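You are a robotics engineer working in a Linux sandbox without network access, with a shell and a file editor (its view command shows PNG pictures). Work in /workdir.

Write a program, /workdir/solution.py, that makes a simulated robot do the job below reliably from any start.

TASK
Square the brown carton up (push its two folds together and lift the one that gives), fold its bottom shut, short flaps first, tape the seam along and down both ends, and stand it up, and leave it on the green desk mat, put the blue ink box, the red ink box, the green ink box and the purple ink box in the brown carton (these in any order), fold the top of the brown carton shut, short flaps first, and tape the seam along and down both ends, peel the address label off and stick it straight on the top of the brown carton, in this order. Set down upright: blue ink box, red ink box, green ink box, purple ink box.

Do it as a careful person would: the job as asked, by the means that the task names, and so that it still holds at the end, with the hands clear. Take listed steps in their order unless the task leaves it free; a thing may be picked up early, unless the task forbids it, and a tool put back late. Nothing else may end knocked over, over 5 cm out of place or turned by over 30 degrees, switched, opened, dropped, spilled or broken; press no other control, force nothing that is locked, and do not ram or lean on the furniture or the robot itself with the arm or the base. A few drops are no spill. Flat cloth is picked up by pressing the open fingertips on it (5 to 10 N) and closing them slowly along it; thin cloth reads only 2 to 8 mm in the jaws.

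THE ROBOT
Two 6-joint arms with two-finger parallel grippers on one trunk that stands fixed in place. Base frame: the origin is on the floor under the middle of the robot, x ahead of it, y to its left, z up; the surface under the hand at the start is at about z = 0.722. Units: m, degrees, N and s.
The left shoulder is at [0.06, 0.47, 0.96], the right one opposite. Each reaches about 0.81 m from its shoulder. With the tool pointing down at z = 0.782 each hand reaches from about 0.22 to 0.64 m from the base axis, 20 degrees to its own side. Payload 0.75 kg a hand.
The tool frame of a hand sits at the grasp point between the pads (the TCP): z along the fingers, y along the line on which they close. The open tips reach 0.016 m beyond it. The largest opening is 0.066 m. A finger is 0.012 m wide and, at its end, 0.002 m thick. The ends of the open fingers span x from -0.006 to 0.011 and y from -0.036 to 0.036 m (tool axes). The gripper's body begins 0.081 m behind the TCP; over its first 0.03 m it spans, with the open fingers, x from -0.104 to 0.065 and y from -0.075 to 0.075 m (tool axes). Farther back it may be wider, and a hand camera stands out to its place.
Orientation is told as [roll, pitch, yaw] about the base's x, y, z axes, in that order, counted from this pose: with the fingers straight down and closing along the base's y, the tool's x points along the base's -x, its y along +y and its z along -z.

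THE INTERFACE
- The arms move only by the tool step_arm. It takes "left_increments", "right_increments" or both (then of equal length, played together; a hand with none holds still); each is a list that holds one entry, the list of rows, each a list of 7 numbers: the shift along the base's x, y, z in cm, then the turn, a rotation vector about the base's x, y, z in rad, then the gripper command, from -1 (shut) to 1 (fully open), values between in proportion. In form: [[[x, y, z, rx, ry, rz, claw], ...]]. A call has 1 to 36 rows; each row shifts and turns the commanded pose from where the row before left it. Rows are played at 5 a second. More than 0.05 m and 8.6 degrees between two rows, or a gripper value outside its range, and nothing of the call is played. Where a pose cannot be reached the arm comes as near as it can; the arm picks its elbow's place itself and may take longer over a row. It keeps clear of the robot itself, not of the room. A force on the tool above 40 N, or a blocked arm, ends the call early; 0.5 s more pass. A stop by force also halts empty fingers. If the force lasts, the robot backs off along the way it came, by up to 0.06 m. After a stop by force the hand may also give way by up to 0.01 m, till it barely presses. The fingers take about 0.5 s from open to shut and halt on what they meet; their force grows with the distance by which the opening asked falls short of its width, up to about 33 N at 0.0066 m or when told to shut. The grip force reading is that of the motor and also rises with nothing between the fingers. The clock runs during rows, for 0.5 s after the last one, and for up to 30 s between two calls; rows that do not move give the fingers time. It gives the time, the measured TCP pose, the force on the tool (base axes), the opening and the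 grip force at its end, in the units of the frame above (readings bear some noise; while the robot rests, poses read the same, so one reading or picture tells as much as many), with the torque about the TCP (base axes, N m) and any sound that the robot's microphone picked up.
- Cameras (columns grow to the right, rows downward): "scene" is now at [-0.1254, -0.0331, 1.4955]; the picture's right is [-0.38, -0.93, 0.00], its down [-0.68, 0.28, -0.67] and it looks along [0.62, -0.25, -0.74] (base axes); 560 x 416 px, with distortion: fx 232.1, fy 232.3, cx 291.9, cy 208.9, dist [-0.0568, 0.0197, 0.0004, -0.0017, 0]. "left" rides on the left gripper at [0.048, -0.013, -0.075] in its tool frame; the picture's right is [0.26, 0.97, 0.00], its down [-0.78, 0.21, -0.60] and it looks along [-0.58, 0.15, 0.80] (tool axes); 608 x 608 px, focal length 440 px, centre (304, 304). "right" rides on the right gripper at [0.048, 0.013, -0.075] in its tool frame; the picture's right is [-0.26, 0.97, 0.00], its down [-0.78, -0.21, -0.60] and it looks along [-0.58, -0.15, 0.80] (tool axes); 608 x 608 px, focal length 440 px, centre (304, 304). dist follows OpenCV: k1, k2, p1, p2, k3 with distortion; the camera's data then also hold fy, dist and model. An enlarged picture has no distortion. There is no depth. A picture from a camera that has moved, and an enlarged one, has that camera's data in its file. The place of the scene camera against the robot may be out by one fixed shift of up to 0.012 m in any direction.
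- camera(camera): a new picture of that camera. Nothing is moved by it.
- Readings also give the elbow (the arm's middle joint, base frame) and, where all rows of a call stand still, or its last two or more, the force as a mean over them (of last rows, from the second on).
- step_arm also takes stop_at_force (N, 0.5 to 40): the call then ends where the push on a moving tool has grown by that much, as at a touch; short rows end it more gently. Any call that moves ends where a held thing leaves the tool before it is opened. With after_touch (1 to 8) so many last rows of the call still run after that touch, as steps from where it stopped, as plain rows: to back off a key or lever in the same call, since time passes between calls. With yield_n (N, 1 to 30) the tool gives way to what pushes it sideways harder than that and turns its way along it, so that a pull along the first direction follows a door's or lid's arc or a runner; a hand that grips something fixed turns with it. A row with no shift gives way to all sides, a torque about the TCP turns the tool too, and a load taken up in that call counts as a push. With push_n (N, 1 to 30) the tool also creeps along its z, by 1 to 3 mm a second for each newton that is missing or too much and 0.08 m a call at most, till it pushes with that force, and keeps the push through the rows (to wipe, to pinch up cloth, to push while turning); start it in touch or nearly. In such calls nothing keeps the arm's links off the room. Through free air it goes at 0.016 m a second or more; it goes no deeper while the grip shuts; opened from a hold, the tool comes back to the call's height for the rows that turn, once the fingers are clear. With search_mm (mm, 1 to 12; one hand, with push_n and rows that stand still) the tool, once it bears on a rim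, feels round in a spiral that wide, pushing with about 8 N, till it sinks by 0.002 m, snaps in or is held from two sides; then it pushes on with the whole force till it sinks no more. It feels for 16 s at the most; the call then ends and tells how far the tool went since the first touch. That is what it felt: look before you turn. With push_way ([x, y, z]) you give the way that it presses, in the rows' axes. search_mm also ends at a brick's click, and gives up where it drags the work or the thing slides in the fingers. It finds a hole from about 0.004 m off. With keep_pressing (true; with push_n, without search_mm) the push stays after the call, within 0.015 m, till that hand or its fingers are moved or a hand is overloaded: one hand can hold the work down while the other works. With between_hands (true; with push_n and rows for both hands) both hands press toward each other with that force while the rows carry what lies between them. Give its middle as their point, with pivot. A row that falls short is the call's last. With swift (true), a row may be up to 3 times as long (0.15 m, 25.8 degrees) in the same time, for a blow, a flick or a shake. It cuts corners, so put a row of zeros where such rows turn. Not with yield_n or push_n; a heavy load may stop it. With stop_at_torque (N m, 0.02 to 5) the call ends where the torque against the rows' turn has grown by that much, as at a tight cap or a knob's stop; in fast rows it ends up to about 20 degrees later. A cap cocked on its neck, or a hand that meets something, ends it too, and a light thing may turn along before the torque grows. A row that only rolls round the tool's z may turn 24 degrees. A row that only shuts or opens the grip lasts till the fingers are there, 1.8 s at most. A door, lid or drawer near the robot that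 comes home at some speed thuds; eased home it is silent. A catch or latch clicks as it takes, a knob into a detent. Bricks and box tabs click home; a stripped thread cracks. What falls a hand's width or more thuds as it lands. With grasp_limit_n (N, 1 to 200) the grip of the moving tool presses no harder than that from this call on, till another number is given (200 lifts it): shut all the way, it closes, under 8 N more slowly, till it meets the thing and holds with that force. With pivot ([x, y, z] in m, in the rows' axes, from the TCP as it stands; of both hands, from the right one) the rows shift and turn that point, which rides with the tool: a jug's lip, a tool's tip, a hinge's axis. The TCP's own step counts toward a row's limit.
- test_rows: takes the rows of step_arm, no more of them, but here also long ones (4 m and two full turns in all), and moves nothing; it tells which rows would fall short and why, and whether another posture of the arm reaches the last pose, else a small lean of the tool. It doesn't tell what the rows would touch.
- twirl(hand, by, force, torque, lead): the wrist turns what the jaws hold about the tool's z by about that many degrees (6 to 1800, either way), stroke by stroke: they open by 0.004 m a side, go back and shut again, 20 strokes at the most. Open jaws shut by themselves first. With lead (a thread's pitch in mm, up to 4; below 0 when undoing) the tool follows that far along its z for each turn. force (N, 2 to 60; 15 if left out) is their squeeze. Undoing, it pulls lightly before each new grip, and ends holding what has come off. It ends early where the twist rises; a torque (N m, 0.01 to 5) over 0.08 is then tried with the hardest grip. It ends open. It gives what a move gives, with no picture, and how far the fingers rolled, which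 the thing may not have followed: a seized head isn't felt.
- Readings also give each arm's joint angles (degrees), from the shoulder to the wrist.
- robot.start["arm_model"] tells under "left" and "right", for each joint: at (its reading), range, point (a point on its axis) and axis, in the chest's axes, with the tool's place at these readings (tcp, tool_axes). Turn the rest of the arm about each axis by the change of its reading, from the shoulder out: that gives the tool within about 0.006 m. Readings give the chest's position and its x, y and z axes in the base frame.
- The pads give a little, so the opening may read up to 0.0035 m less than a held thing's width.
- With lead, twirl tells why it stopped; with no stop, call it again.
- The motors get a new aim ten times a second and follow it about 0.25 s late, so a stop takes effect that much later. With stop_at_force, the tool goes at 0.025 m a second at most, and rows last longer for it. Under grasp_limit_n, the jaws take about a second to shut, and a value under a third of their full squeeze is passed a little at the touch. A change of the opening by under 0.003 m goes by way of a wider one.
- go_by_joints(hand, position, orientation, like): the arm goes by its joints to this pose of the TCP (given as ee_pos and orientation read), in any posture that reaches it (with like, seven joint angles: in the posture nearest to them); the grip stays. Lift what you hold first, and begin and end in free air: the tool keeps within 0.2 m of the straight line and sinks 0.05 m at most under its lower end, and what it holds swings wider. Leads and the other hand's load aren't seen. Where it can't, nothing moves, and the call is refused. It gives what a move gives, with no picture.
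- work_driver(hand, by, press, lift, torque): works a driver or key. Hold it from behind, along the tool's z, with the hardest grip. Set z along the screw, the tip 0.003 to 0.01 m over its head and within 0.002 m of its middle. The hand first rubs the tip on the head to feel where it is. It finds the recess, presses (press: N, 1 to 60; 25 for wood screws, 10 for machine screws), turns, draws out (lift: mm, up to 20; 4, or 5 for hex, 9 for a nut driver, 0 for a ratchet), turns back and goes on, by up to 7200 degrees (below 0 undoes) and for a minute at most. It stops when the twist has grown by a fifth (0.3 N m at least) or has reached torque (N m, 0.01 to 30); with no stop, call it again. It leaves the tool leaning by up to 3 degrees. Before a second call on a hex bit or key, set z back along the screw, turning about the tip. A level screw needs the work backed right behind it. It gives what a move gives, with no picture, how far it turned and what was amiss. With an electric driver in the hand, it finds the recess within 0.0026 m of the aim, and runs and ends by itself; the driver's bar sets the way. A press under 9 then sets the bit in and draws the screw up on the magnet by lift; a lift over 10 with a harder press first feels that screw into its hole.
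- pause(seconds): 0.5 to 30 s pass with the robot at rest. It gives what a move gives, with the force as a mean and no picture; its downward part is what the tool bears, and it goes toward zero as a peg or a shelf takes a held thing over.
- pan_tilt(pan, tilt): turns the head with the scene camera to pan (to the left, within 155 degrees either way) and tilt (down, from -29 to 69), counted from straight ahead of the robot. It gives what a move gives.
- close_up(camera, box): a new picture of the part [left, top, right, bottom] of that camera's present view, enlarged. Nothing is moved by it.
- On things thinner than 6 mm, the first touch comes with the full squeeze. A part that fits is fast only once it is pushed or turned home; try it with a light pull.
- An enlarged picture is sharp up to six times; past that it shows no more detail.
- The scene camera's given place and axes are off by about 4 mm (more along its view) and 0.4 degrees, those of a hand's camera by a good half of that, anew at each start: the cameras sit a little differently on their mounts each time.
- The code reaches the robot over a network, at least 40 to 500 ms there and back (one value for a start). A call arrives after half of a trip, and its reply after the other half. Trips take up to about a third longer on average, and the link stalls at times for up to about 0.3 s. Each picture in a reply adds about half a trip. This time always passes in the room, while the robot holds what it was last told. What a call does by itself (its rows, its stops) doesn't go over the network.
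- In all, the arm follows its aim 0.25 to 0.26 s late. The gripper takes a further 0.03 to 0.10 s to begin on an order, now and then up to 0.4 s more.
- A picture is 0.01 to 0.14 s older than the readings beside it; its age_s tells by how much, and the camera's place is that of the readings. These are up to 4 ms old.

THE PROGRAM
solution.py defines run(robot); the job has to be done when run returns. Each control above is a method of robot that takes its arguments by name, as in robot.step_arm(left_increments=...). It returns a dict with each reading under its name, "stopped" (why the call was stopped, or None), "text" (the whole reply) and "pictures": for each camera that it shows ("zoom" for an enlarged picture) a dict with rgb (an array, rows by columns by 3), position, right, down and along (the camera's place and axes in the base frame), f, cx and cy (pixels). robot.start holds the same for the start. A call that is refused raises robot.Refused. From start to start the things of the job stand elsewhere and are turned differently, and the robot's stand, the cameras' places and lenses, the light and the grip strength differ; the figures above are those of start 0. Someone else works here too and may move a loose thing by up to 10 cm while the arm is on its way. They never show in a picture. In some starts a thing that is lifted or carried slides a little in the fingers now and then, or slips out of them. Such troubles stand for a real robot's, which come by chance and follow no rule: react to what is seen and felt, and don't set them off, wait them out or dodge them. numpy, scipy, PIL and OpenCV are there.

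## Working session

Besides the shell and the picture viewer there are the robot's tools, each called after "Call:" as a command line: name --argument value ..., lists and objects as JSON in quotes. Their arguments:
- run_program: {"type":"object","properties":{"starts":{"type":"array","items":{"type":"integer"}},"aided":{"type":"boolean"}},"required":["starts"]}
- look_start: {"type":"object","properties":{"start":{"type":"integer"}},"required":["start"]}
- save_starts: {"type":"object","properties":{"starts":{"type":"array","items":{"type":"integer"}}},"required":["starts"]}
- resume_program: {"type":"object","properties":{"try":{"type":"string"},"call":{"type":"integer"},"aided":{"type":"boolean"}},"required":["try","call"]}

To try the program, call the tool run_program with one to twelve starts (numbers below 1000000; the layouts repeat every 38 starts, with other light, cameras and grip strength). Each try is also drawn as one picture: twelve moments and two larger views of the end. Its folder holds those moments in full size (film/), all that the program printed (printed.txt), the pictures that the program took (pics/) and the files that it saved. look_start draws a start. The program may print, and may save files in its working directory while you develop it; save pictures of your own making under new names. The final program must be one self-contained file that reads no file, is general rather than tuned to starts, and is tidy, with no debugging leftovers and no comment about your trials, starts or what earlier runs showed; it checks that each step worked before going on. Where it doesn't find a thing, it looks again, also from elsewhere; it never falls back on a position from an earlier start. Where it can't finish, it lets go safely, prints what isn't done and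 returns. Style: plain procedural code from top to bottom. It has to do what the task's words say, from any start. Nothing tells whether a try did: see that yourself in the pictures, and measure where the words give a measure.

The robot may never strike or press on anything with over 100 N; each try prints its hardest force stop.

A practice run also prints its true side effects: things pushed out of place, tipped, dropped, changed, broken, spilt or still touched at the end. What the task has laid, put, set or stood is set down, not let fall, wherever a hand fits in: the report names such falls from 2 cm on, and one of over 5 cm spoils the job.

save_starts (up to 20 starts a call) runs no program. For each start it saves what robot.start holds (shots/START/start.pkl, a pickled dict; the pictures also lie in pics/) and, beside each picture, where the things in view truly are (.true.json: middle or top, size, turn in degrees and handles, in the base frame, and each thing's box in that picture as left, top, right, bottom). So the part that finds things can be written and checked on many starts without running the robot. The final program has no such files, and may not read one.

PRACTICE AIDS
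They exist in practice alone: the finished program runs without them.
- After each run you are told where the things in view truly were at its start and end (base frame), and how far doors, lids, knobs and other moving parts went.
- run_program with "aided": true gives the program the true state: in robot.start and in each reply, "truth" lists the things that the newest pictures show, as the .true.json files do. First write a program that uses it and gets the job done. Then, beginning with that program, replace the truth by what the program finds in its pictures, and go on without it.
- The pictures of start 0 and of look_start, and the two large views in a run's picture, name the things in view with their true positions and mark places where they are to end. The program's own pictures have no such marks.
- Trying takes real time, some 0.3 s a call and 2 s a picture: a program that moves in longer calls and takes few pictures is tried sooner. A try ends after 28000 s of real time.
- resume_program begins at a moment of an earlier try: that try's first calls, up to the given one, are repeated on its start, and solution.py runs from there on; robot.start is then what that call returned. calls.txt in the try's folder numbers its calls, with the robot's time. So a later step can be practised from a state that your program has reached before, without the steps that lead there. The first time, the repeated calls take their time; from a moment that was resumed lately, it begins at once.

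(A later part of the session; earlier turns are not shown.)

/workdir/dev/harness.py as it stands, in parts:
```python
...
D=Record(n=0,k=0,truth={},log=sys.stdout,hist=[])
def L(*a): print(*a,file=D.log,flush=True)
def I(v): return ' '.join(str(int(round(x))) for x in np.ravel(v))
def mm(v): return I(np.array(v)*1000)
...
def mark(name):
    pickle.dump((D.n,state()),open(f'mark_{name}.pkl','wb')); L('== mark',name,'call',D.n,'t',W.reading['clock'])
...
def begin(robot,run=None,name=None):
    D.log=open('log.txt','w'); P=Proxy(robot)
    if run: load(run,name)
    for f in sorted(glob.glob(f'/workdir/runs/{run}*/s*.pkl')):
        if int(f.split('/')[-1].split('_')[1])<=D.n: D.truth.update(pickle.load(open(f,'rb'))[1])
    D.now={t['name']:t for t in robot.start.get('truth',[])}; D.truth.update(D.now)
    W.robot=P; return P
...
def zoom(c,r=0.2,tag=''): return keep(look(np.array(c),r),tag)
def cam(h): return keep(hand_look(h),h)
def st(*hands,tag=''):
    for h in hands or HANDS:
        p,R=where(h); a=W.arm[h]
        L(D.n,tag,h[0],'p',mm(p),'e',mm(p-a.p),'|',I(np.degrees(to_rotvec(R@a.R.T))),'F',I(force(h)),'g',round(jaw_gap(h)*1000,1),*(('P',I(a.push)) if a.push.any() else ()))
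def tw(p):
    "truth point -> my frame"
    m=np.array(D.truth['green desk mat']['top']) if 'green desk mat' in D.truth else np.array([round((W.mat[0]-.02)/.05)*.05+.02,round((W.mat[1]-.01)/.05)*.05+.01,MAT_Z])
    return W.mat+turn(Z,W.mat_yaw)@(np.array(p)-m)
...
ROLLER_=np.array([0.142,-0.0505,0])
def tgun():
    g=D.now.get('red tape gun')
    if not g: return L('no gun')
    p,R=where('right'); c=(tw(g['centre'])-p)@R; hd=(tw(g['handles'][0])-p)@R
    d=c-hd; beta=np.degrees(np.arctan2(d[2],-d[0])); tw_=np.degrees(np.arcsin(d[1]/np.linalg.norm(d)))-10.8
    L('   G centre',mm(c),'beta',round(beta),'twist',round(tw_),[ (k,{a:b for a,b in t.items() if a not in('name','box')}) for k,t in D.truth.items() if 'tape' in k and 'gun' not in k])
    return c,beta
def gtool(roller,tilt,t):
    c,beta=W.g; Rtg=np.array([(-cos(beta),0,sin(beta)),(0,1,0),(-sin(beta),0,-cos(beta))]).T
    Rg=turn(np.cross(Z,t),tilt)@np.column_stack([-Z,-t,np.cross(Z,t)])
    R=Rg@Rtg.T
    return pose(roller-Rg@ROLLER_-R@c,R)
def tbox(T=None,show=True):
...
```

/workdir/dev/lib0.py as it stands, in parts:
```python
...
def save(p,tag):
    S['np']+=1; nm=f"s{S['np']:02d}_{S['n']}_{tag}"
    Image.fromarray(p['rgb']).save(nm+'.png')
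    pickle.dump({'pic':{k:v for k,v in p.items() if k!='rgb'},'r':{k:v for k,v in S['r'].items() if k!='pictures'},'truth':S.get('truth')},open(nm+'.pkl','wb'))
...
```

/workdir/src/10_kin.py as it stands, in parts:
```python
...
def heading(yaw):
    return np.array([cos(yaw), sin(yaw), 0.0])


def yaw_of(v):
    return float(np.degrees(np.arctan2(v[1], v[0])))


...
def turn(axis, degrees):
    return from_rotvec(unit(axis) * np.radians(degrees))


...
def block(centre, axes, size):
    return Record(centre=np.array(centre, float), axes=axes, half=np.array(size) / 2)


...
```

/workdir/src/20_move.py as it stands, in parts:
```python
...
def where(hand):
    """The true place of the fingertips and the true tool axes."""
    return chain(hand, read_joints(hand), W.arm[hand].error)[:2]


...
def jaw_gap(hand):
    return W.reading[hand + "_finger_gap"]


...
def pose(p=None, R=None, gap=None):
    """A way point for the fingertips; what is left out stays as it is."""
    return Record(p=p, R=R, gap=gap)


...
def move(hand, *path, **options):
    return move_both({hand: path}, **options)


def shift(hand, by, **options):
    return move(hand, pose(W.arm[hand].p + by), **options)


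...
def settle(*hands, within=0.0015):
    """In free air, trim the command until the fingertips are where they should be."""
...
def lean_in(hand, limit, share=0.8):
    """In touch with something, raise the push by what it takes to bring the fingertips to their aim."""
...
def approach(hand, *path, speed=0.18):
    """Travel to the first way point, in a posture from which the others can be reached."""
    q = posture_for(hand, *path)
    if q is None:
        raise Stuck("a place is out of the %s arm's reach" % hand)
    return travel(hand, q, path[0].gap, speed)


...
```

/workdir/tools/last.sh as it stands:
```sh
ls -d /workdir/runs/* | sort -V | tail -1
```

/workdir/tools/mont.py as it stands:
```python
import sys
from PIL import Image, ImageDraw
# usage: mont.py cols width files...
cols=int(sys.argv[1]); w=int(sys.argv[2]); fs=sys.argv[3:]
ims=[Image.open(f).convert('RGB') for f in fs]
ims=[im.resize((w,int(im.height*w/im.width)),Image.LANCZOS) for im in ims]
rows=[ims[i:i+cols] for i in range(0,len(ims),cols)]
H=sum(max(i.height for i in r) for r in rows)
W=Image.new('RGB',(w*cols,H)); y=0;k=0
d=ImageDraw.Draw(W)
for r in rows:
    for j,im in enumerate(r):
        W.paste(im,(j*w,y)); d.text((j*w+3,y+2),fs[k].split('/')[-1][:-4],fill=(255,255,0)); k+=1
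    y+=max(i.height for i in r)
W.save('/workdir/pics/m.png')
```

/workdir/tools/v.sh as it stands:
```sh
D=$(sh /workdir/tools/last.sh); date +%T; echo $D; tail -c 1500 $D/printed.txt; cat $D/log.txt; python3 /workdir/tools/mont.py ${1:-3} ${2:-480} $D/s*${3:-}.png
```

Call:
resume_program --try "034_start18" --call 170 --aided true

```text
start 18: the program ran to its end; ended at 529 s after 46 calls; force stops 0; side effects: ink carton back bottom is still touched; ink carton front bottom is still touched; wp gun is still touched; picture: runs/036_start18/film.png
truly, at the start (base frame, m): brown carton middle [0.472, -0.085, 0.724], turned -96.0 degrees; green desk mat top [0.47, -0.09, 0.722], turned -90.0 degrees; blue ink box middle [0.378, 0.166, 0.751], turned 46.0 degrees; brown carton inside top [0.423, -0.08, 0.795], turned -96.0 degrees; red ink box middle [0.362, 0.252, 0.751], turned -64.0 degrees; green ink box middle [0.514, 0.183, 0.751], turned -73.0 degrees; purple ink box middle [0.451, 0.26, 0.751], turned 61.0 degrees; address label middle [0.629, 0.224, 0.795], turned -110.0 degrees; brown carton left bottom flap middle [0.389, -0.046, 0.73], turned to 0.0 degrees (shut 90.0, open 0.0); brown carton front bottom flap middle [0.382, -0.076, 0.724], turned to 0.0 degrees (shut 90.0, open 0.0); brown carton left wall middle [0.476, -0.056, 0.73], turned to 2.0 degrees (shut 90.0, open 0.0); brown carton back bottom flap middle [0.367, -0.215, 0.733], turned to 0.0 degrees (shut 90.0, open 0.0); brown carton back wall middle [0.457, -0.225, 0.733], turned to 178.0 degrees (shut 90.0, open 0.0); brown carton left top flap middle [0.563, -0.065, 0.73], turned to 0.0 degrees (shut 90.0, open 0.0); brown carton front top flap middle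 [0.563, -0.095, 0.724], turned to 0.0 degrees (shut 90.0, open 0.0); brown carton back top flap middle [0.548, -0.234, 0.733], turned to 0.0 degrees (shut 90.0, open 0.0)
truly, at the end (base frame, m): brown carton middle [0.341, -0.072, 0.848], turned -91.0 degrees; green desk mat top [0.47, -0.09, 0.722], turned -90.0 degrees; blue ink box middle [0.378, 0.166, 0.751], turned 46.0 degrees; brown carton inside top [0.413, -0.073, 0.898], turned -91.0 degrees; red ink box middle [0.362, 0.252, 0.751], turned -64.0 degrees; green ink box middle [0.523, 0.225, 0.751], turned -93.0 degrees; purple ink box middle [0.451, 0.26, 0.751], turned 61.0 degrees; address label middle [0.629, 0.224, 0.795], turned -110.0 degrees; brown carton left bottom flap middle [0.413, -0.009, 0.9], turned to 89.6 degrees (shut 90.0, open 0.0); brown carton front bottom flap middle [0.377, -0.073, 0.905], turned to 88.4 degrees (shut 90.0, open 0.0); brown carton left wall middle [0.415, 0.027, 0.848], turned to 88.4 degrees (shut 90.0, open 0.0); brown carton back bottom flap middle [0.449, -0.078, 0.905], turned to 88.0 degrees (shut 90.0, open 0.0); red tape gun middle [0.447, -0.547, 0.918], turned 7.0 degrees; brown carton back wall middle [0.484, -0.079, 0.848], turned to 91.6 degrees (shut 90.0, open 0.0); brown carton right bottom flap middle [0.412, -0.141, 0.9], turned to 89.6 degrees (shut 90.0, open 0.0); brown carton left top flap middle [0.415, 0.026, 0.761], turned to 0.0 degrees (shut 90.0, open 0.0)
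truly, parts that move: brown carton left bottom flap turns from 90 (shut) to 0 (open) degrees: 0 at the start, 0 to 144.2 on the way, 89.6 at the end; brown carton front bottom flap turns from 90 (shut) to 0 (open) degrees: 0 at the start, -2 to 90.3 on the way, 88.4 at the end; brown carton left wall turns from 90 (shut) to 0 (open) degrees: 2 at the start, 2 to 91.4 on the way, 88.4 at the end; brown carton back bottom flap turns from 90 (shut) to 0 (open) degrees: 0 at the start, 0 to 90.3 on the way, 88 at the end; brown carton back wall turns from 90 (shut) to 0 (open) degrees: 178 at the start, 88.6 to 178 on the way, 91.6 at the end; brown carton left top flap turns from 90 (shut) to 0 (open) degrees: 0 at the start, 0 to 0 on the way, 0 at the end; brown carton front top flap turns from 90 (shut) to 0 (open) degrees: 0 at the start, -0.5 to 1.7 on the way, -0.4 at the end; brown carton back top flap turns from 90 (shut) to 0 (open) degrees: 0 at the start, 0 to 4.7 on the way, 4.6 at the end
```

```bash
cd /workdir && sh tools/v.sh 4 400
```

```text
04:21:30
/workdir/runs/036_start18
   B 402 -73 848 yaw -90.5 up [  0   0 -90] skew 89.3 fb-2 lb144 rb144
173  l p 398 1 868 e -6 -10 8 | -1 0 -1 F -1 -6 9 g 0.0 P -1 4 -5
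173  r p 394 -145 865 e -8 12 4 | 0 0 0 F -2 6 7 g 0.0 P 1 -4 -4
   B 404 -73 848 yaw -90.5 up [  0   0 -90] skew 89.3 fb-2 lb87 rb88
   B 407 -74 848 yaw -91.4 up [  0   0 -90] skew 90.3 bb12 fb10 lb87 rb87 ft1
186  l p 340 -80 969 e -6 -3 2 | 0 0 -1 F -8 9 1 g 0.0 P 6 -10 -8
186  r p 468 -71 971 e 6 -3 4 | 0 -1 0 F 14 6 3 g 0.0 P -1 1 -6
   B 409 -75 848 yaw -91.7 up [  0   0 -90] skew 91.0 bb33 fb18 lb87 rb87
189  l p 351 -82 967 e -10 -5 5 | 0 0 -1 F -10 8 4 g 0.0 P 7 -9 -8
189  r p 449 -71 963 e 2 -3 1 | -1 -1 0 F 13 3 5 g 0.0 P -6 1 -12
   B 410 -75 848 yaw -91.6 up [  0   0 -90] skew 91.4 bb55 fb35 lb88 rb87 bt5
192  l p 367 -84 959 e -9 -6 8 | 0 0 -1 F -8 4 5 g 0.0 P 8 -8 -8
192  r p 427 -63 951 e -5 6 0 | -1 -1 2 F 9 3 2 g 0.0 P -6 2 -11
   B 410 -77 848 yaw -91.6 up [  0   0 -90] skew 89.8 bb70 fb64 lb88 rb88
195  l p 385 -80 940 e -3 -2 5 | 0 0 0 F -6 4 5 g 0.0 P 7 -7 -10
195  r p 417 -66 936 e -3 2 2 | 0 -1 2 F 12 7 1 g 0.0 P -6 -3 -9
   B 411 -77 848 yaw -91.4 up [  0   0 -90] skew 89.1 bb90 fb88 lb90 rb90
198  l p 393 -78 917 e 0 -1 2 | 0 0 0 F 0 -4 6 g 0.0 P 6 -5 -11
198  r p 413 -66 913 e -2 2 -3 | -1 0 1 F 3 1 11 g 0.0 P -4 -1 -13
   B 411 -77 848 yaw -91.3 up [  0   0 -90] skew 89.0 bb90 fb90 lb90 rb90
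200  l p 393 -78 916 e -1 0 1 | 0 0 0 F -1 -4 5 g 0.0 P 6 -5 -12
200  r p 413 -66 913 e -2 2 -2 | -1 0 1 F 1 1 9 g 0.0 P -5 -4 -10
   B 412 -76 848 yaw -91.4 up [  0   0 -90] skew 88.4 bb53 fb53 lb88 rb88
== mark long call 204 t 504.8
207  r p 398 -569 732 e -3 2 2 | -1 0 0 F -4 1 2 g 21.8
208  r p 398 -569 931 e -3 2 1 | 0 0 0 F 3 0 -9 g 21.8
   G centre -48 16 14 beta 31 twist 0 []
   B 412 -76 848 yaw -91.4 up [  0   0 -90] skew 88.4 bb88 fb88 lb90 rb90
216  l p 415 -18 917 e 2 -2 11 | -1 0 1 F 2 0 12 g 65.9
== mark hold call 216 t 528.8
```

```bash
cd /workdir
cat > solution.py <<'E'
import sys; sys.path.insert(0,'/workdir/dev')
from harness import *
def run(robot):
    P=begin(robot,'036','hold'); h='right'
    b=tbox(D.truth); u=heading(yaw_of(b.R[:,0])); c=b.c; v=np.cross(Z,u); t=-u
    W.g=(np.array([-.050,.0185,.006]), 29.3)
    W.blocks['carton']=[block(c,np.eye(3),[.16,.22,.14])]
    E=c+0.1037*u+0.06*Z
    def look_(): 
        zoom(E+0.05*Z+0.03*t,0.16); st(h); g=tgun(); return tbox()
    def at(s,z,tilt): return gtool(E+s*t+z*Z,tilt,t)
    approach(h,at(-0.05,-0.05,-5),at(0.1,0.012,0),speed=0.12); settle(h); look_(); cam(h)
    mark('near')
    W.arm['left'].push=-4*Z; move('left',pose())
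    move(h,at(-0.012,-0.05,-5),speed=0.03); W.arm[h].push=3*t; move(h,at(-0.002,-0.05,-5),speed=0.03,rest=5); look_(); cam(h)
    move(h,at(-0.002,-0.02,-5),speed=0.03); look_()
    move(h,at(-0.002,-0.002,-5),speed=0.03); W.arm[h].push=1*t-4*Z
    move(h,at(0.003,0.008,0),at(0.02,0.009,0),speed=0.03); look_(); cam('left')
    move(h,at(0.08,0.009,0),speed=0.03); look_(); cam('left'); cam(h)
    mark('mid')
E
python3 tools/dry.py | tail -3
```

```text
  call 229 right clearance 0
  call 232 right clearance -1
dry ok, calls 235
```

Call:
resume_program --try "036_start18" --call 216 --aided true

```text
start 18: the program ran to its end; ended at 560 s after 22 calls; force stops 0; side effects: ink carton back bottom is still touched; ink carton front bottom is still touched; wp gun is still touched; picture: runs/037_start18/film.png
truly, at the start (base frame, m): brown carton middle [0.472, -0.085, 0.724], turned -96.0 degrees; green desk mat top [0.47, -0.09, 0.722], turned -90.0 degrees; blue ink box middle [0.378, 0.166, 0.751], turned 46.0 degrees; brown carton inside top [0.423, -0.08, 0.795], turned -96.0 degrees; red ink box middle [0.362, 0.252, 0.751], turned -64.0 degrees; green ink box middle [0.514, 0.183, 0.751], turned -73.0 degrees; purple ink box middle [0.451, 0.26, 0.751], turned 61.0 degrees; address label middle [0.629, 0.224, 0.795], turned -110.0 degrees; brown carton left bottom flap middle [0.389, -0.046, 0.73], turned to 0.0 degrees (shut 90.0, open 0.0); brown carton front bottom flap middle [0.382, -0.076, 0.724], turned to 0.0 degrees (shut 90.0, open 0.0); brown carton left wall middle [0.476, -0.056, 0.73], turned to 2.0 degrees (shut 90.0, open 0.0); brown carton back bottom flap middle [0.367, -0.215, 0.733], turned to 0.0 degrees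 (shut 90.0, open 0.0); brown carton back wall middle [0.457, -0.225, 0.733], turned to 178.0 degrees (shut 90.0, open 0.0); brown carton left top flap middle [0.563, -0.065, 0.73], turned to 0.0 degrees (shut 90.0, open 0.0); brown carton front top flap middle [0.563, -0.095, 0.724], turned to 0.0 degrees (shut 90.0, open 0.0); brown carton back top flap middle [0.548, -0.234, 0.733], turned to 0.0 degrees (shut 90.0, open 0.0)
truly, at the end (base frame, m): brown carton middle [0.341, -0.072, 0.848], turned -91.0 degrees; blue ink box middle [0.378, 0.166, 0.751], turned 46.0 degrees; brown carton inside top [0.413, -0.073, 0.898], turned -91.0 degrees; red ink box middle [0.362, 0.252, 0.751], turned -64.0 degrees; green ink box middle [0.523, 0.225, 0.751], turned -93.0 degrees; purple ink box middle [0.451, 0.26, 0.751], turned 61.0 degrees; address label middle [0.629, 0.224, 0.795], turned -110.0 degrees; brown carton left bottom flap middle [0.413, -0.009, 0.9], turned to 90.0 degrees (shut 90.0, open 0.0); brown carton left wall middle [0.415, 0.027, 0.848], turned to 88.4 degrees (shut 90.0, open 0.0); brown carton front bottom flap middle [0.377, -0.072, 0.904], turned to 90.3 degrees (shut 90.0, open 0.0); brown carton back bottom flap middle [0.449, -0.078, 0.904], turned to 90.3 degrees (shut 90.0, open 0.0); red tape gun middle [0.427, -0.187, 1.062], turned -87.0 degrees; brown carton back wall middle [0.484, -0.078, 0.848], turned to 91.6 degrees (shut 90.0, open 0.0); brown carton right bottom flap middle [0.412, -0.141, 0.9], turned to 90.0 degrees (shut 90.0, open 0.0); brown carton right wall middle [0.411, -0.177, 0.848], turned to 88.4 degrees (shut 90.0, open 0.0); brown carton front top flap middle [0.341, -0.072, 0.757], turned to 0.1 degrees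 (shut 90.0, open 0.0)
truly, parts that move: brown carton left bottom flap turns from 90 (shut) to 0 (open) degrees: 0 at the start, 0 to 144.2 on the way, 90 at the end; brown carton front bottom flap turns from 90 (shut) to 0 (open) degrees: 0 at the start, -2 to 90.3 on the way, 90.3 at the end; brown carton left wall turns from 90 (shut) to 0 (open) degrees: 2 at the start, 2 to 91.4 on the way, 88.4 at the end; brown carton back bottom flap turns from 90 (shut) to 0 (open) degrees: 0 at the start, 0 to 90.3 on the way, 90.3 at the end; brown carton back wall turns from 90 (shut) to 0 (open) degrees: 178 at the start, 88.6 to 178 on the way, 91.6 at the end; brown carton left top flap turns from 90 (shut) to 0 (open) degrees: 0 at the start, 0 to 0 on the way, 0 at the end; brown carton front top flap turns from 90 (shut) to 0 (open) degrees: 0 at the start, -0.5 to 1.7 on the way, 0.1 at the end; brown carton back top flap turns from 90 (shut) to 0 (open) degrees: 0 at the start, 0 to 4.7 on the way, 4.6 at the end
```

```bash
cd /workdir && sh tools/v.sh 4 420
```

```text
04:26:23
/workdir/runs/037_start18
   B 411 -76 848 yaw -91.6 up [  0   1 -89] skew 88.4 bb88 fb88 lb90 rb90 bt5
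222  r p 425 -278 1043 e 1 0 0 | 0 0 0 F 0 0 -5 g 21.8
   G centre -52 18 12 beta 33 twist -1 []
   B 412 -76 848 yaw -91.4 up [  0   0 -90] skew 88.4 bb90 fb90 lb90 rb90
== mark near call 223 t 543.3
227  r p 426 -235 1043 e 0 -5 -1 | -1 0 0 F -3 -7 -4 g 21.8 P 0 3 0
   G centre -51 19 13 beta 33 twist 0 []
   B 412 -76 848 yaw -91.3 up [  0   0 -90] skew 88.4 bb90 fb90 lb90 rb90
230  r p 426 -233 1070 e 1 -3 -3 | -2 0 1 F 2 -1 -10 g 21.8 P 0 3 0
   G centre -51 19 12 beta 33 twist 0 []
   B 412 -76 848 yaw -91.3 up [  0   0 -90] skew 88.4 bb90 fb90 lb90 rb90
  !! 232 step_arm heard: rip
233  r p 432 -203 1106 e 5 -12 0 | -3 1 0 F -4 -11 -3 g 21.8 P 0 1 -4
   G centre -51 20 13 beta 33 twist 1 []
   B 412 -76 848 yaw -91.2 up [  0   0 -90] skew 88.4 bb90 fb90 lb90 rb90
236  r p 442 -152 1106 e 14 -20 0 | -5 0 0 F -2 -14 -3 g 25.3 P 0 1 -4
   G centre -49 33 10 beta 32 twist 13 []
   B 412 -76 848 yaw -91.2 up [  0   0 -90] skew 88.4 bb90 fb90 lb90 rb90
== mark mid call 238 t 559.1
```

View /workdir/pics/m.png

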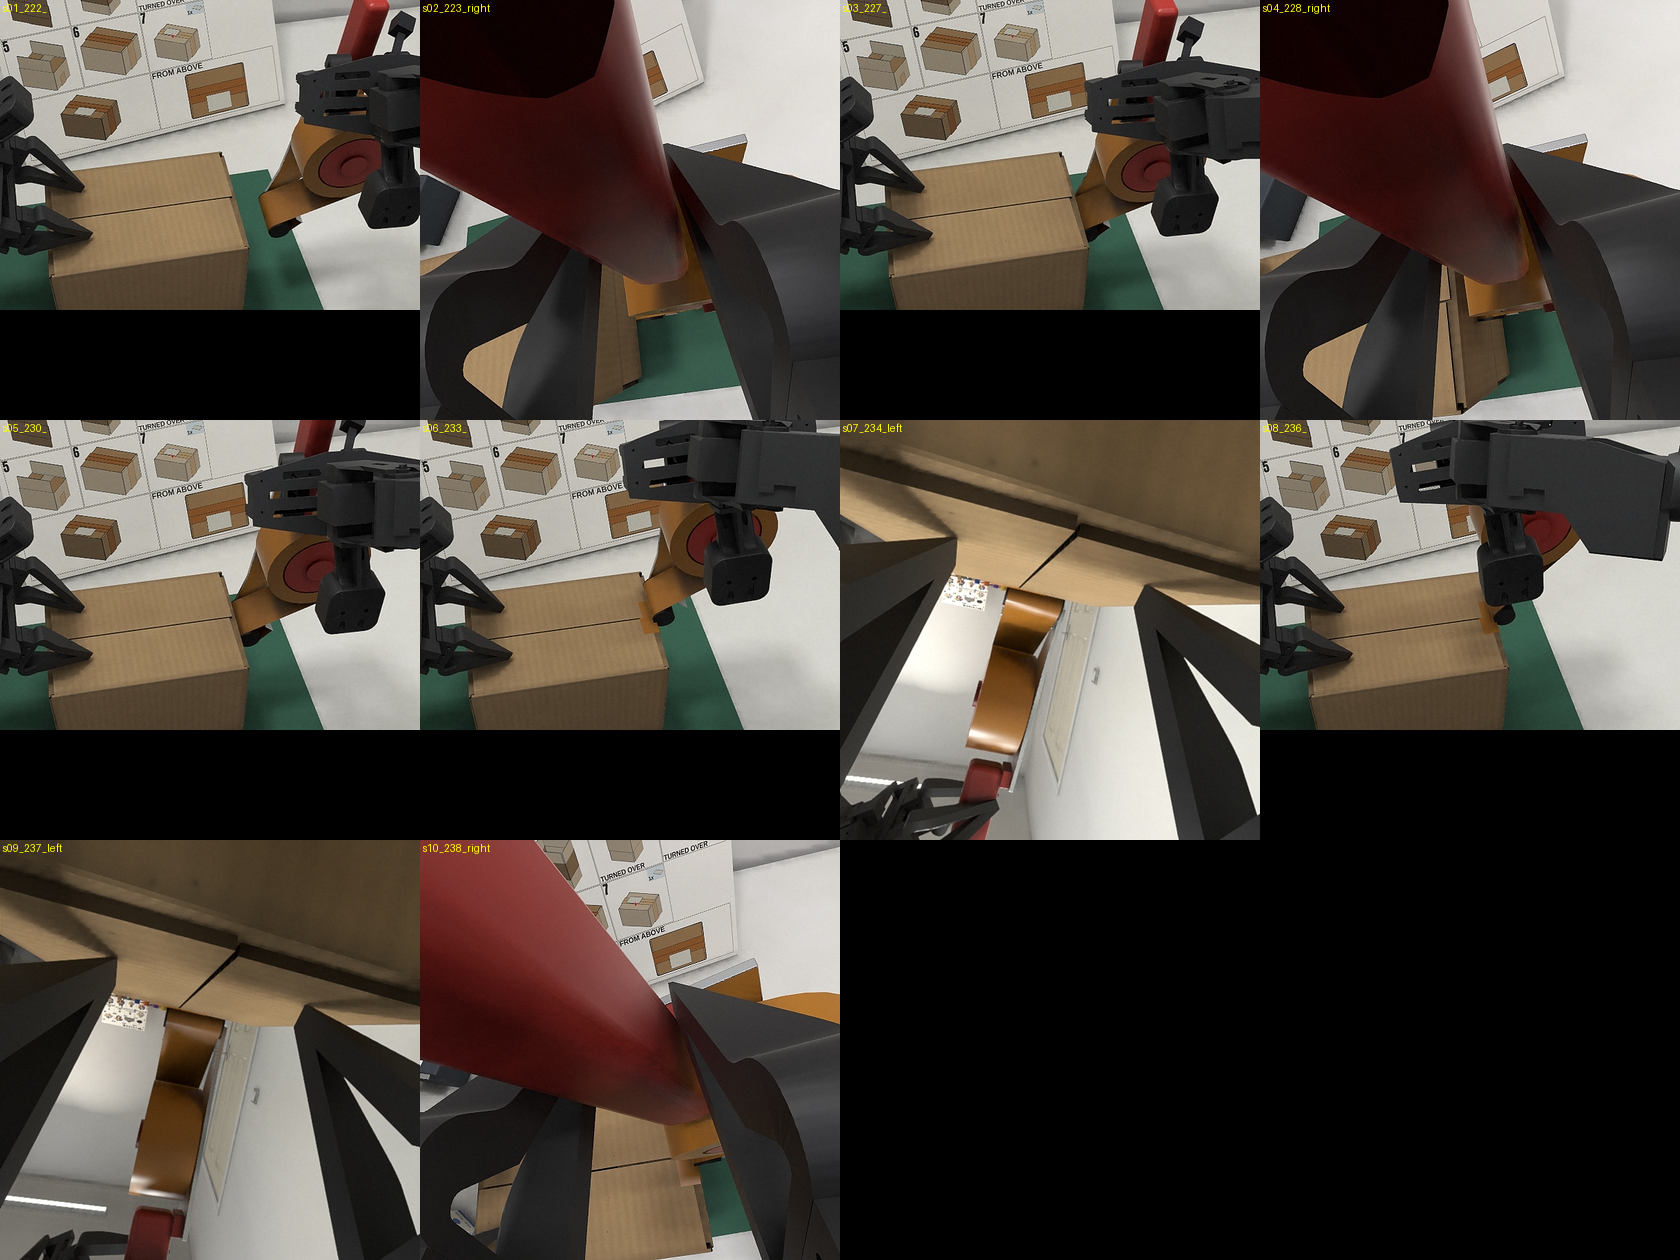

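```bash
cd /workdir && python3 - <<'E'
from PIL import Image
import glob
d='runs/037_start18/'
def crop(n,box,w=620):
    im=Image.open(glob.glob(d+n+'*.png')[0]); W,H=im.size
    im=im.crop([int(box[0]*W),int(box[1]*H),int(box[2]*W),int(box[3]*H)]); return im.resize((w,int(w*im.size[1]/im.size[0])),Image.LANCZOS)
ims=[crop('s06',(.45,.42,.72,.8)),crop('s08',(.45,.42,.72,.8)),crop('s10',(.5,.6,.8,.92))]
o=Image.new('RGB',(1860,660))
for i,im in enumerate(ims): o.paste(im,(620*i,0))
o.resize((1400,497)).save('pics/m.png')
E
```

```text
(no output)
```

View /workdir/pics/m.png

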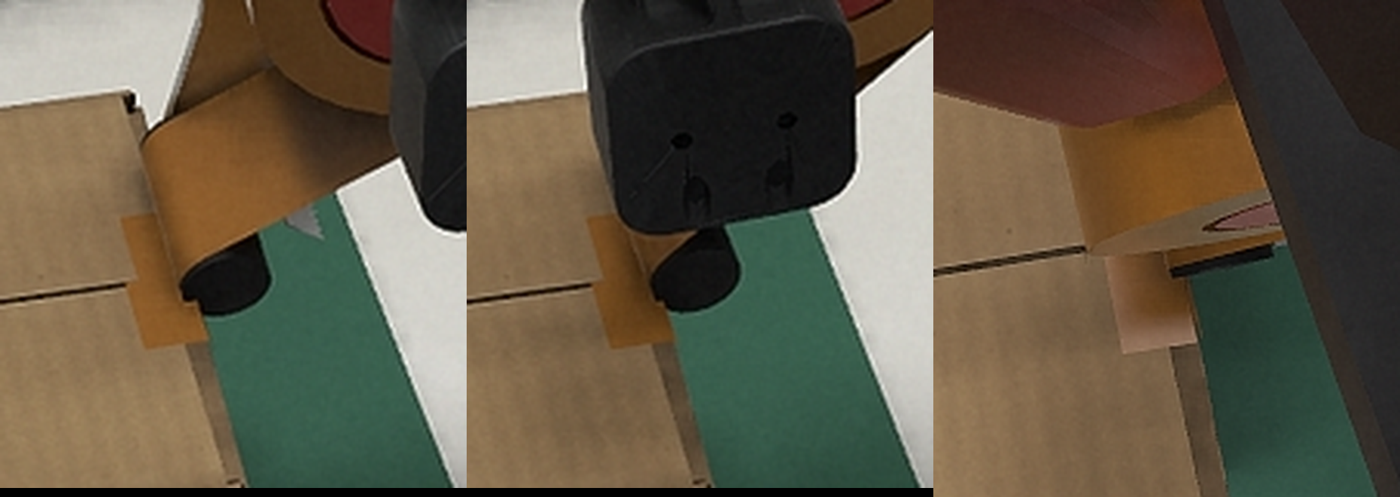

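```bash
cd /workdir && cat >> dev/harness.py <<'E'
def troller(E,t):
    "true roller place (along, across, up) from edge E, and tilt"
    g=D.now.get('red tape gun')
    if not g: return L('   no gun')
    p,R=where('right'); c=(tw(g['centre'])-p)@R; d=c-(tw(g['handles'][0])-p)@R
    beta=np.degrees(np.arctan2(d[2],-d[0])); tw_=np.degrees(np.arcsin(d[1]/np.linalg.norm(d)))-10.8
    Rg=R@np.array([(-cos(beta),0,sin(beta)),(0,1,0),(-sin(beta),0,-cos(beta))]).T@turn(Z,tw_)
    r=p+R@c+Rg@ROLLER_-E; w=np.cross(Z,t)
    L('   roller',mm([r@t,r@w,r[2]]),'tilt',round(np.degrees(np.arctan2(-Rg[:,0]@t,-Rg[2,0]))),'axis',I(np.degrees([Rg[:,2]@t,Rg[2,2]])),'G',mm(c),'beta',round(beta),'twist',round(tw_))
E
cat > solution.py <<'E'
import sys; sys.path.insert(0,'/workdir/dev')
from harness import *
def run(robot):
    P=begin(robot,'037','near'); h='right'
    b=tbox(D.truth); u=heading(yaw_of(b.R[:,0])); c=b.c; v=np.cross(Z,u); t=-u
    W.g=(np.array([-.051,.019,.012]), 33)
    E=c+0.1037*u+0.06*Z; W.x=E,t
    def look_(): 
        zoom(c+0.09*Z,0.2); st(h); troller(E,t); return tbox()
    def at(s,z,tilt): return gtool(E+s*t+z*Z,tilt,t)
    W.arm['left'].push=-4*Z; move('left',pose())
    move(h,at(-0.03,-0.05,-5),at(-0.012,-0.05,-5),speed=0.03); move(h,at(-0.004,-0.05,-5),speed=0.03,rest=5); look_()
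    move(h,at(-0.004,-0.02,-5),speed=0.03); look_(); cam(h)
    move(h,at(-0.004,0.018,-5),speed=0.03); look_(); cam(h)
    move(h,at(0.02,0.016,-5),speed=0.03); look_()
    move(h,at(0.04,0.009,0),speed=0.03); look_()
    move(h,at(0.10,0.009,0),speed=0.03); look_()
    mark('mid')
    W.arm['left'].push=0*Z; shift('left',0.06*Z+0.02*t,speed=0.03); shift('left',0.2*t); look_()
    move(h,at(0.15,0.009,10),speed=0.03); look_()
    move(h,at(0.195,0.009,25),speed=0.03); look_()
    mark('end')
E
python3 tools/dry.py | tail -3
```

```text
  call 225 right clearance -10
  call 226 right clearance -11
  call 228 right clearance -8Traceback (most recent call last):
  File "/workdir/tools/dry.py", line 27, in <module>
    runpy.run_path('/workdir/solution.py')['run'](Fake()); print('dry ok, calls',H.D.n)
    ~~~~~~~~~~~~~~~~~~~~~~~~~~~~~~~~~~~~~~~~~~~~~^^^^^^^^
  File "/workdir/solution.py", line 21, in run
    move(h,at(0.195,0.009,25),speed=0.03); look_()
    ~~~~^^^^^^^^^^^^^^^^^^^^^^^^^^^^^^^^^
  File "/workdir/src/20_move.py", line 111, in move
    return move_both({hand: path}, **options)
  File "/workdir/src/20_move.py", line 106, in move_both
    raise Stuck("a place is out of reach")
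harness.Stuck: a place is out of reach
```

Call:
resume_program --try "037_start18" --call 223 --aided true

```text
start 18: the program crashed; ended at 572 s after 21 calls; force stops 0; side effects: wp gun is still touched; picture: runs/038_start18/film.png
truly, at the start (base frame, m): brown carton middle [0.472, -0.085, 0.724], turned -96.0 degrees; green desk mat top [0.47, -0.09, 0.722], turned -90.0 degrees; blue ink box middle [0.378, 0.166, 0.751], turned 46.0 degrees; brown carton inside top [0.423, -0.08, 0.795], turned -96.0 degrees; red ink box middle [0.362, 0.252, 0.751], turned -64.0 degrees; green ink box middle [0.514, 0.183, 0.751], turned -73.0 degrees; purple ink box middle [0.451, 0.26, 0.751], turned 61.0 degrees; address label middle [0.629, 0.224, 0.795], turned -110.0 degrees; brown carton left bottom flap middle [0.389, -0.046, 0.73], turned to 0.0 degrees (shut 90.0, open 0.0); brown carton front bottom flap middle [0.382, -0.076, 0.724], turned to 0.0 degrees (shut 90.0, open 0.0); brown carton left wall middle [0.476, -0.056, 0.73], turned to 2.0 degrees (shut 90.0, open 0.0); brown carton back bottom flap middle [0.367, -0.215, 0.733], turned to 0.0 degrees (shut 90.0, open 0.0); brown carton back wall middle [0.457, -0.225, 0.733], turned to 178.0 degrees (shut 90.0, open 0.0); brown carton left top flap middle [0.563, -0.065, 0.73], turned to 0.0 degrees (shut 90.0, open 0.0); brown carton front top flap middle [0.563, -0.095, 0.724], turned to 0.0 degrees (shut 90.0, open 0.0); brown carton back top flap middle [0.548, -0.234, 0.733], turned to 0.0 degrees (shut 90.0, open 0.0)
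truly, at the end (base frame, m): brown carton middle [0.341, -0.072, 0.848], turned -91.0 degrees; blue ink box middle [0.378, 0.166, 0.751], turned 46.0 degrees; brown carton inside top [0.413, -0.073, 0.898], turned -91.0 degrees; red ink box middle [0.362, 0.252, 0.751], turned -64.0 degrees; green ink box middle [0.523, 0.225, 0.751], turned -93.0 degrees; purple ink box middle [0.451, 0.26, 0.751], turned 61.0 degrees; address label middle [0.629, 0.224, 0.795], turned -110.0 degrees; red tape gun middle [0.418, -0.057, 1.07], turned -89.0 degrees; brown carton back bottom flap middle [0.449, -0.078, 0.906], turned to 86.6 degrees (shut 90.0, open 0.0); brown carton left bottom flap middle [0.413, -0.009, 0.901], turned to 89.5 degrees (shut 90.0, open 0.0); brown carton left wall middle [0.415, 0.027, 0.848], turned to 88.4 degrees (shut 90.0, open 0.0); brown carton front bottom flap middle [0.376, -0.073, 0.906], turned to 86.5 degrees (shut 90.0, open 0.0); brown carton right bottom flap middle [0.412, -0.141, 0.901], turned to 89.5 degrees (shut 90.0, open 0.0); brown carton left top flap middle [0.415, 0.027, 0.761], turned to 0.0 degrees (shut 90.0, open 0.0); brown carton back wall middle [0.484, -0.079, 0.848], turned to 91.6 degrees (shut 90.0, open 0.0); brown carton right wall middle [0.411, -0.177, 0.848], turned to 88.4 degrees (shut 90.0, open 0.0)
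truly, parts that move: brown carton left bottom flap turns from 90 (shut) to 0 (open) degrees: 0 at the start, 0 to 90 on the way, 89.5 at the end; brown carton front bottom flap turns from 90 (shut) to 0 (open) degrees: 0 at the start, 0 to 90.3 on the way, 86.5 at the end; brown carton left wall turns from 90 (shut) to 0 (open) degrees: 2 at the start, 2 to 88.4 on the way, 88.4 at the end; brown carton back bottom flap turns from 90 (shut) to 0 (open) degrees: 0 at the start, 0 to 90.3 on the way, 86.6 at the end; brown carton back wall turns from 90 (shut) to 0 (open) degrees: 178 at the start, 91.6 to 178 on the way, 91.6 at the end; brown carton left top flap turns from 90 (shut) to 0 (open) degrees: 0 at the start, 0 to 0 on the way, 0 at the end; brown carton front top flap turns from 90 (shut) to 0 (open) degrees: 0 at the start, 0 to 0.1 on the way, 0.1 at the end; brown carton back top flap turns from 90 (shut) to 0 (open) degrees: 0 at the start, 0 to 0 on the way, 0 at the end
Traceback (most recent call last):
  File "solution.py", line 21, in run
    move(h,at(0.195,0.009,25),speed=0.03); look_()
    ~~~~^^^^^^^^^^^^^^^^^^^^^^^^^^^^^^^^^
  File "/workdir/src/20_move.py", line 111, in move
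    return move_both({hand: path}, **options)
  File "/workdir/src/20_move.py", line 106, in move_both
    raise Stuck("a place is out of reach")
harness.Stuck: a place is out of reach
```

```bash
cd /workdir && sh tools/v.sh 4 420
```

```text
04:29:36
/workdir/runs/038_start18
Traceback (most recent call last):
  File "solution.py", line 21, in run
    move(h,at(0.195,0.009,25),speed=0.03); look_()
    ~~~~^^^^^^^^^^^^^^^^^^^^^^^^^^^^^^^^^
  File "/workdir/src/20_move.py", line 111, in move
    return move_both({hand: path}, **options)
  File "/workdir/src/20_move.py", line 106, in move_both
    raise Stuck("a place is out of reach")
harness.Stuck: a place is out of reach
   B 412 -76 848 yaw -91.1 up [  0   0 -90] skew 88.4 bb90 fb90 lb90 rb90 bt5
227  r p 428 -238 1046 e 1 -6 0 | -1 0 -1 F -3 -4 -4 g 21.8
   roller -13 -3 -51 tilt -4 axis 1 0 G -51 19 13 beta 33 twist 0
   B 412 -76 848 yaw -91.3 up [  0   0 -90] skew 88.4 bb90 fb90 lb90 rb90
229  r p 427 -237 1074 e 1 -5 -2 | -1 0 0 F 2 0 -9 g 21.8
   roller -12 -2 -23 tilt -4 axis 0 0 G -51 19 13 beta 34 twist 0
   B 412 -76 848 yaw -91.3 up [  0   0 -90] skew 88.4 bb90 fb90 lb90 rb90
232  r p 425 -234 1112 e -1 -2 -2 | 0 0 -1 F 1 2 -9 g 21.8
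   roller -5 2 16 tilt -5 axis 1 0 G -51 19 13 beta 33 twist 0
   B 412 -76 848 yaw -91.3 up [  0   0 -90] skew 88.4 bb90 fb90 lb90 rb90
235  r p 428 -212 1113 e 1 -4 1 | 0 0 -1 F -3 -6 -6 g 21.8
   roller 18 -3 17 tilt -5 axis 1 0 G -51 19 12 beta 33 twist 0
   B 412 -76 848 yaw -91.3 up [  0   0 -90] skew 88.4 bb90 fb90 lb90 rb90
237  r p 429 -175 1110 e 1 -4 1 | 0 0 -1 F -3 -6 -7 g 21.8
   roller 38 -3 9 tilt -1 axis 1 0 G -52 19 13 beta 33 twist 0
   B 412 -76 848 yaw -91.3 up [  0   0 -90] skew 88.4 bb90 fb90 lb90 rb90
239  r p 430 -115 1110 e 1 -3 1 | 0 0 -1 F -3 -8 -8 g 21.8
   roller 98 -1 9 tilt 0 axis 1 0 G -52 19 13 beta 33 twist 0
   B 412 -76 848 yaw -91.3 up [  0   0 -90] skew 88.4 bb90 fb90 lb90 rb90
== mark mid call 239 t 561.7
  !! 240 step_arm heard: rip
242  r p 431 -114 1113 e 2 -2 4 | 1 0 -1 F -3 -4 -4 g 21.8
   roller 102 -4 13 tilt -1 axis 1 0 G -52 19 13 beta 33 twist 0
   B 412 -76 848 yaw -91.3 up [  0   0 -90] skew 88.4 bb87 fb87 lb90 rb90
  !! 243 step_arm heard: rip, rip
244  r p 434 -31 1116 e 4 -3 5 | 0 0 0 F -4 -13 -5 g 21.8
   roller 148 -7 13 tilt 10 axis 0 -1 G -51 19 14 beta 33 twist 0
   B 412 -76 848 yaw -91.3 up [  0   0 -90] skew 88.4 bb87 fb86 lb90 rb90
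```

View /workdir/pics/m.png

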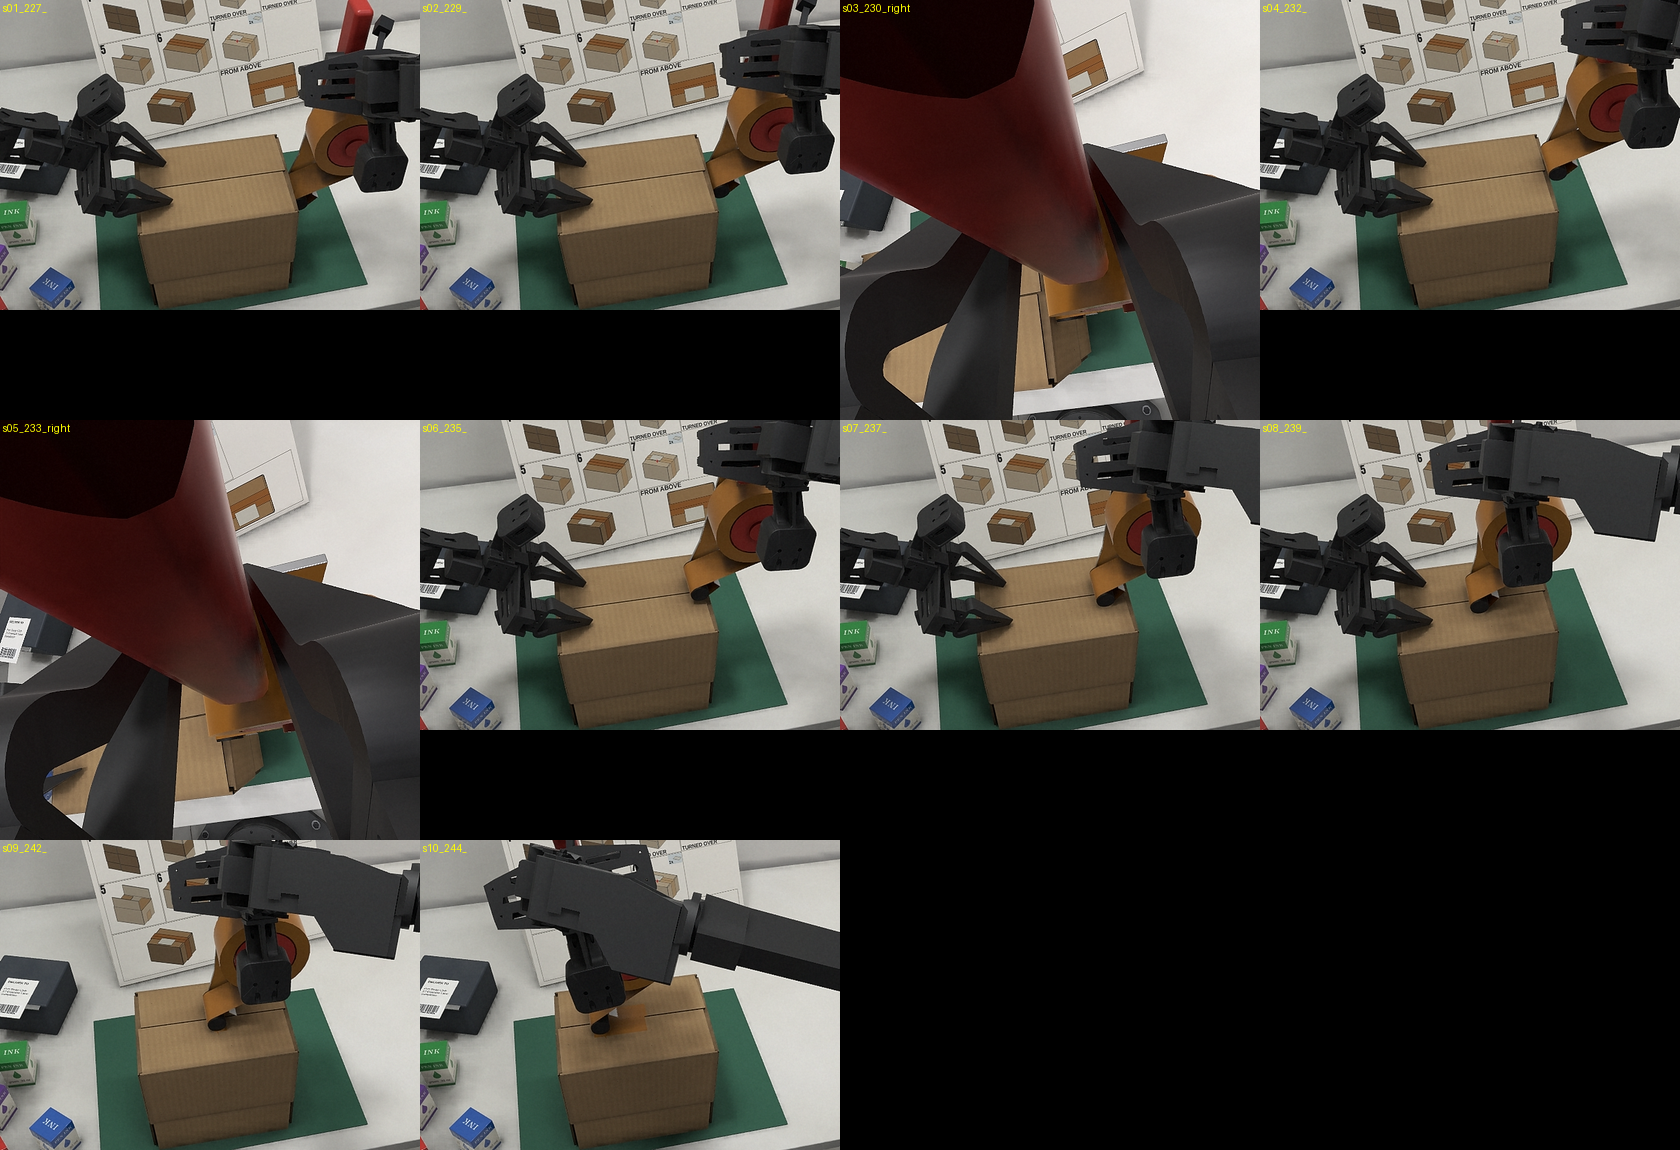

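```bash
cd /workdir && cat > solution.py <<'E'
import sys; sys.path.insert(0,'/workdir/dev')
from harness import *
def run(robot):
    P=begin(robot,'037','near'); h='right'
    b=tbox(D.truth); u=heading(yaw_of(b.R[:,0])); c=b.c; v=np.cross(Z,u); t=-u
    W.g=(np.array([-.051,.019,.012]), 33)
    E=c+0.1037*u+0.06*Z; W.x=E,t
    def look_(): 
        zoom(c+0.09*Z+0.05*u,0.15); st(h); troller(E,t)
    def at(s,z,tilt): return gtool(E+s*t+z*Z,tilt,t)
    W.arm['left'].push=-6*Z; move('left',pose())
    move(h,at(-0.03,-0.04,-5),at(-0.012,-0.04,-5),speed=0.03)
    for f in (2,3,4,5,6,7,8,9,10):
        W.arm[h].push=f*t; move(h,pose(),rest=2)
        if 'rip' in W.reading['text']: L({k:v for k,v in W.reading.items() if not k.startswith(('left','right','truth','text','chest'))}); break
        if jaw_gap(h)>0.023: break
    look_()
    for z in (-0.03,-0.02,-0.01): move(h,at(-0.012,z,-5),speed=0.03); st(h)
    look_(); mark('wall')
    W.arm[h].push=0*t
    move(h,at(-0.012,0.014,-5),at(0.008,0.012,-5),speed=0.03); look_(); cam(h)
    for f in (2,3,4,5,6,7,8,9,10):
        W.arm[h].push=-f*Z; move(h,at(0.012,0.009,0),rest=2)
        if 'rip' in W.reading['text']: break
    look_()
    for s in (0.03,0.05,0.07,0.09): move(h,at(s,0.009,5),speed=0.03); st(h)
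    look_(); tbox()
    mark('mid')
    W.arm[h].push=0*t
    move(h,at(0.09,0.04,5),speed=0.03); look_()
    move(h,at(0.09,0.10,5),speed=0.03); look_(); cam('left'); cam(h)
    mark('up')
E
python3 tools/dry.py | tail -1
```

```text
dry ok, calls 263
```

Call:
resume_program --try "037_start18" --call 223 --aided true

```text
start 18: the program ran to its end; ended at 570 s after 24 calls; force stops 0; side effects: ink carton back bottom is still touched; ink carton front bottom is still touched; wp gun is still touched; picture: runs/039_start18/film.png
truly, at the start (base frame, m): brown carton middle [0.472, -0.085, 0.724], turned -96.0 degrees; green desk mat top [0.47, -0.09, 0.722], turned -90.0 degrees; blue ink box middle [0.378, 0.166, 0.751], turned 46.0 degrees; brown carton inside top [0.423, -0.08, 0.795], turned -96.0 degrees; red ink box middle [0.362, 0.252, 0.751], turned -64.0 degrees; green ink box middle [0.514, 0.183, 0.751], turned -73.0 degrees; purple ink box middle [0.451, 0.26, 0.751], turned 61.0 degrees; address label middle [0.629, 0.224, 0.795], turned -110.0 degrees; brown carton left bottom flap middle [0.389, -0.046, 0.73], turned to 0.0 degrees (shut 90.0, open 0.0); brown carton front bottom flap middle [0.382, -0.076, 0.724], turned to 0.0 degrees (shut 90.0, open 0.0); brown carton left wall middle [0.476, -0.056, 0.73], turned to 2.0 degrees (shut 90.0, open 0.0); brown carton back bottom flap middle [0.367, -0.215, 0.733], turned to 0.0 degrees (shut 90.0, open 0.0); brown carton back wall middle [0.457, -0.225, 0.733], turned to 178.0 degrees (shut 90.0, open 0.0); brown carton left top flap middle [0.563, -0.065, 0.73], turned to 0.0 degrees (shut 90.0, open 0.0); brown carton front top flap middle [0.563, -0.095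, 0.724], turned to 0.0 degrees (shut 90.0, open 0.0); brown carton back top flap middle [0.548, -0.234, 0.733], turned to 0.0 degrees (shut 90.0, open 0.0)
truly, at the end (base frame, m): brown carton middle [0.341, -0.072, 0.848], turned -91.0 degrees; blue ink box middle [0.378, 0.166, 0.751], turned 46.0 degrees; brown carton inside top [0.413, -0.073, 0.898], turned -91.0 degrees; red ink box middle [0.362, 0.252, 0.751], turned -64.0 degrees; green ink box middle [0.523, 0.225, 0.751], turned -93.0 degrees; purple ink box middle [0.451, 0.26, 0.751], turned 61.0 degrees; address label middle [0.629, 0.224, 0.795], turned -110.0 degrees; brown carton left bottom flap middle [0.413, -0.009, 0.9], turned to 90.0 degrees (shut 90.0, open 0.0); brown carton left wall middle [0.415, 0.027, 0.848], turned to 88.4 degrees (shut 90.0, open 0.0); brown carton front bottom flap middle [0.377, -0.073, 0.904], turned to 90.3 degrees (shut 90.0, open 0.0); brown carton back bottom flap middle [0.449, -0.078, 0.904], turned to 90.3 degrees (shut 90.0, open 0.0); red tape gun middle [0.414, -0.129, 1.154], turned -91.0 degrees; brown carton back wall middle [0.484, -0.079, 0.848], turned to 91.6 degrees (shut 90.0, open 0.0); brown carton right bottom flap middle [0.412, -0.141, 0.9], turned to 90.0 degrees (shut 90.0, open 0.0); brown carton right wall middle [0.411, -0.177, 0.848], turned to 88.4 degrees (shut 90.0, open 0.0); brown carton front top flap middle [0.341, -0.072, 0.757], turned to 0.1 degrees (shut 90.0, open 0.0)
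truly, parts that move: brown carton left bottom flap turns from 90 (shut) to 0 (open) degrees: 0 at the start, 0 to 90 on the way, 90 at the end; brown carton front bottom flap turns from 90 (shut) to 0 (open) degrees: 0 at the start, 0 to 90.3 on the way, 90.3 at the end; brown carton left wall turns from 90 (shut) to 0 (open) degrees: 2 at the start, 2 to 88.4 on the way, 88.4 at the end; brown carton back bottom flap turns from 90 (shut) to 0 (open) degrees: 0 at the start, 0 to 90.3 on the way, 90.3 at the end; brown carton back wall turns from 90 (shut) to 0 (open) degrees: 178 at the start, 91.6 to 178 on the way, 91.6 at the end; brown carton left top flap turns from 90 (shut) to 0 (open) degrees: 0 at the start, 0 to 0 on the way, 0 at the end; brown carton front top flap turns from 90 (shut) to 0 (open) degrees: 0 at the start, 0 to 0.1 on the way, 0.1 at the end; brown carton back top flap turns from 90 (shut) to 0 (open) degrees: 0 at the start, 0 to 0 on the way, 0 at the end
```

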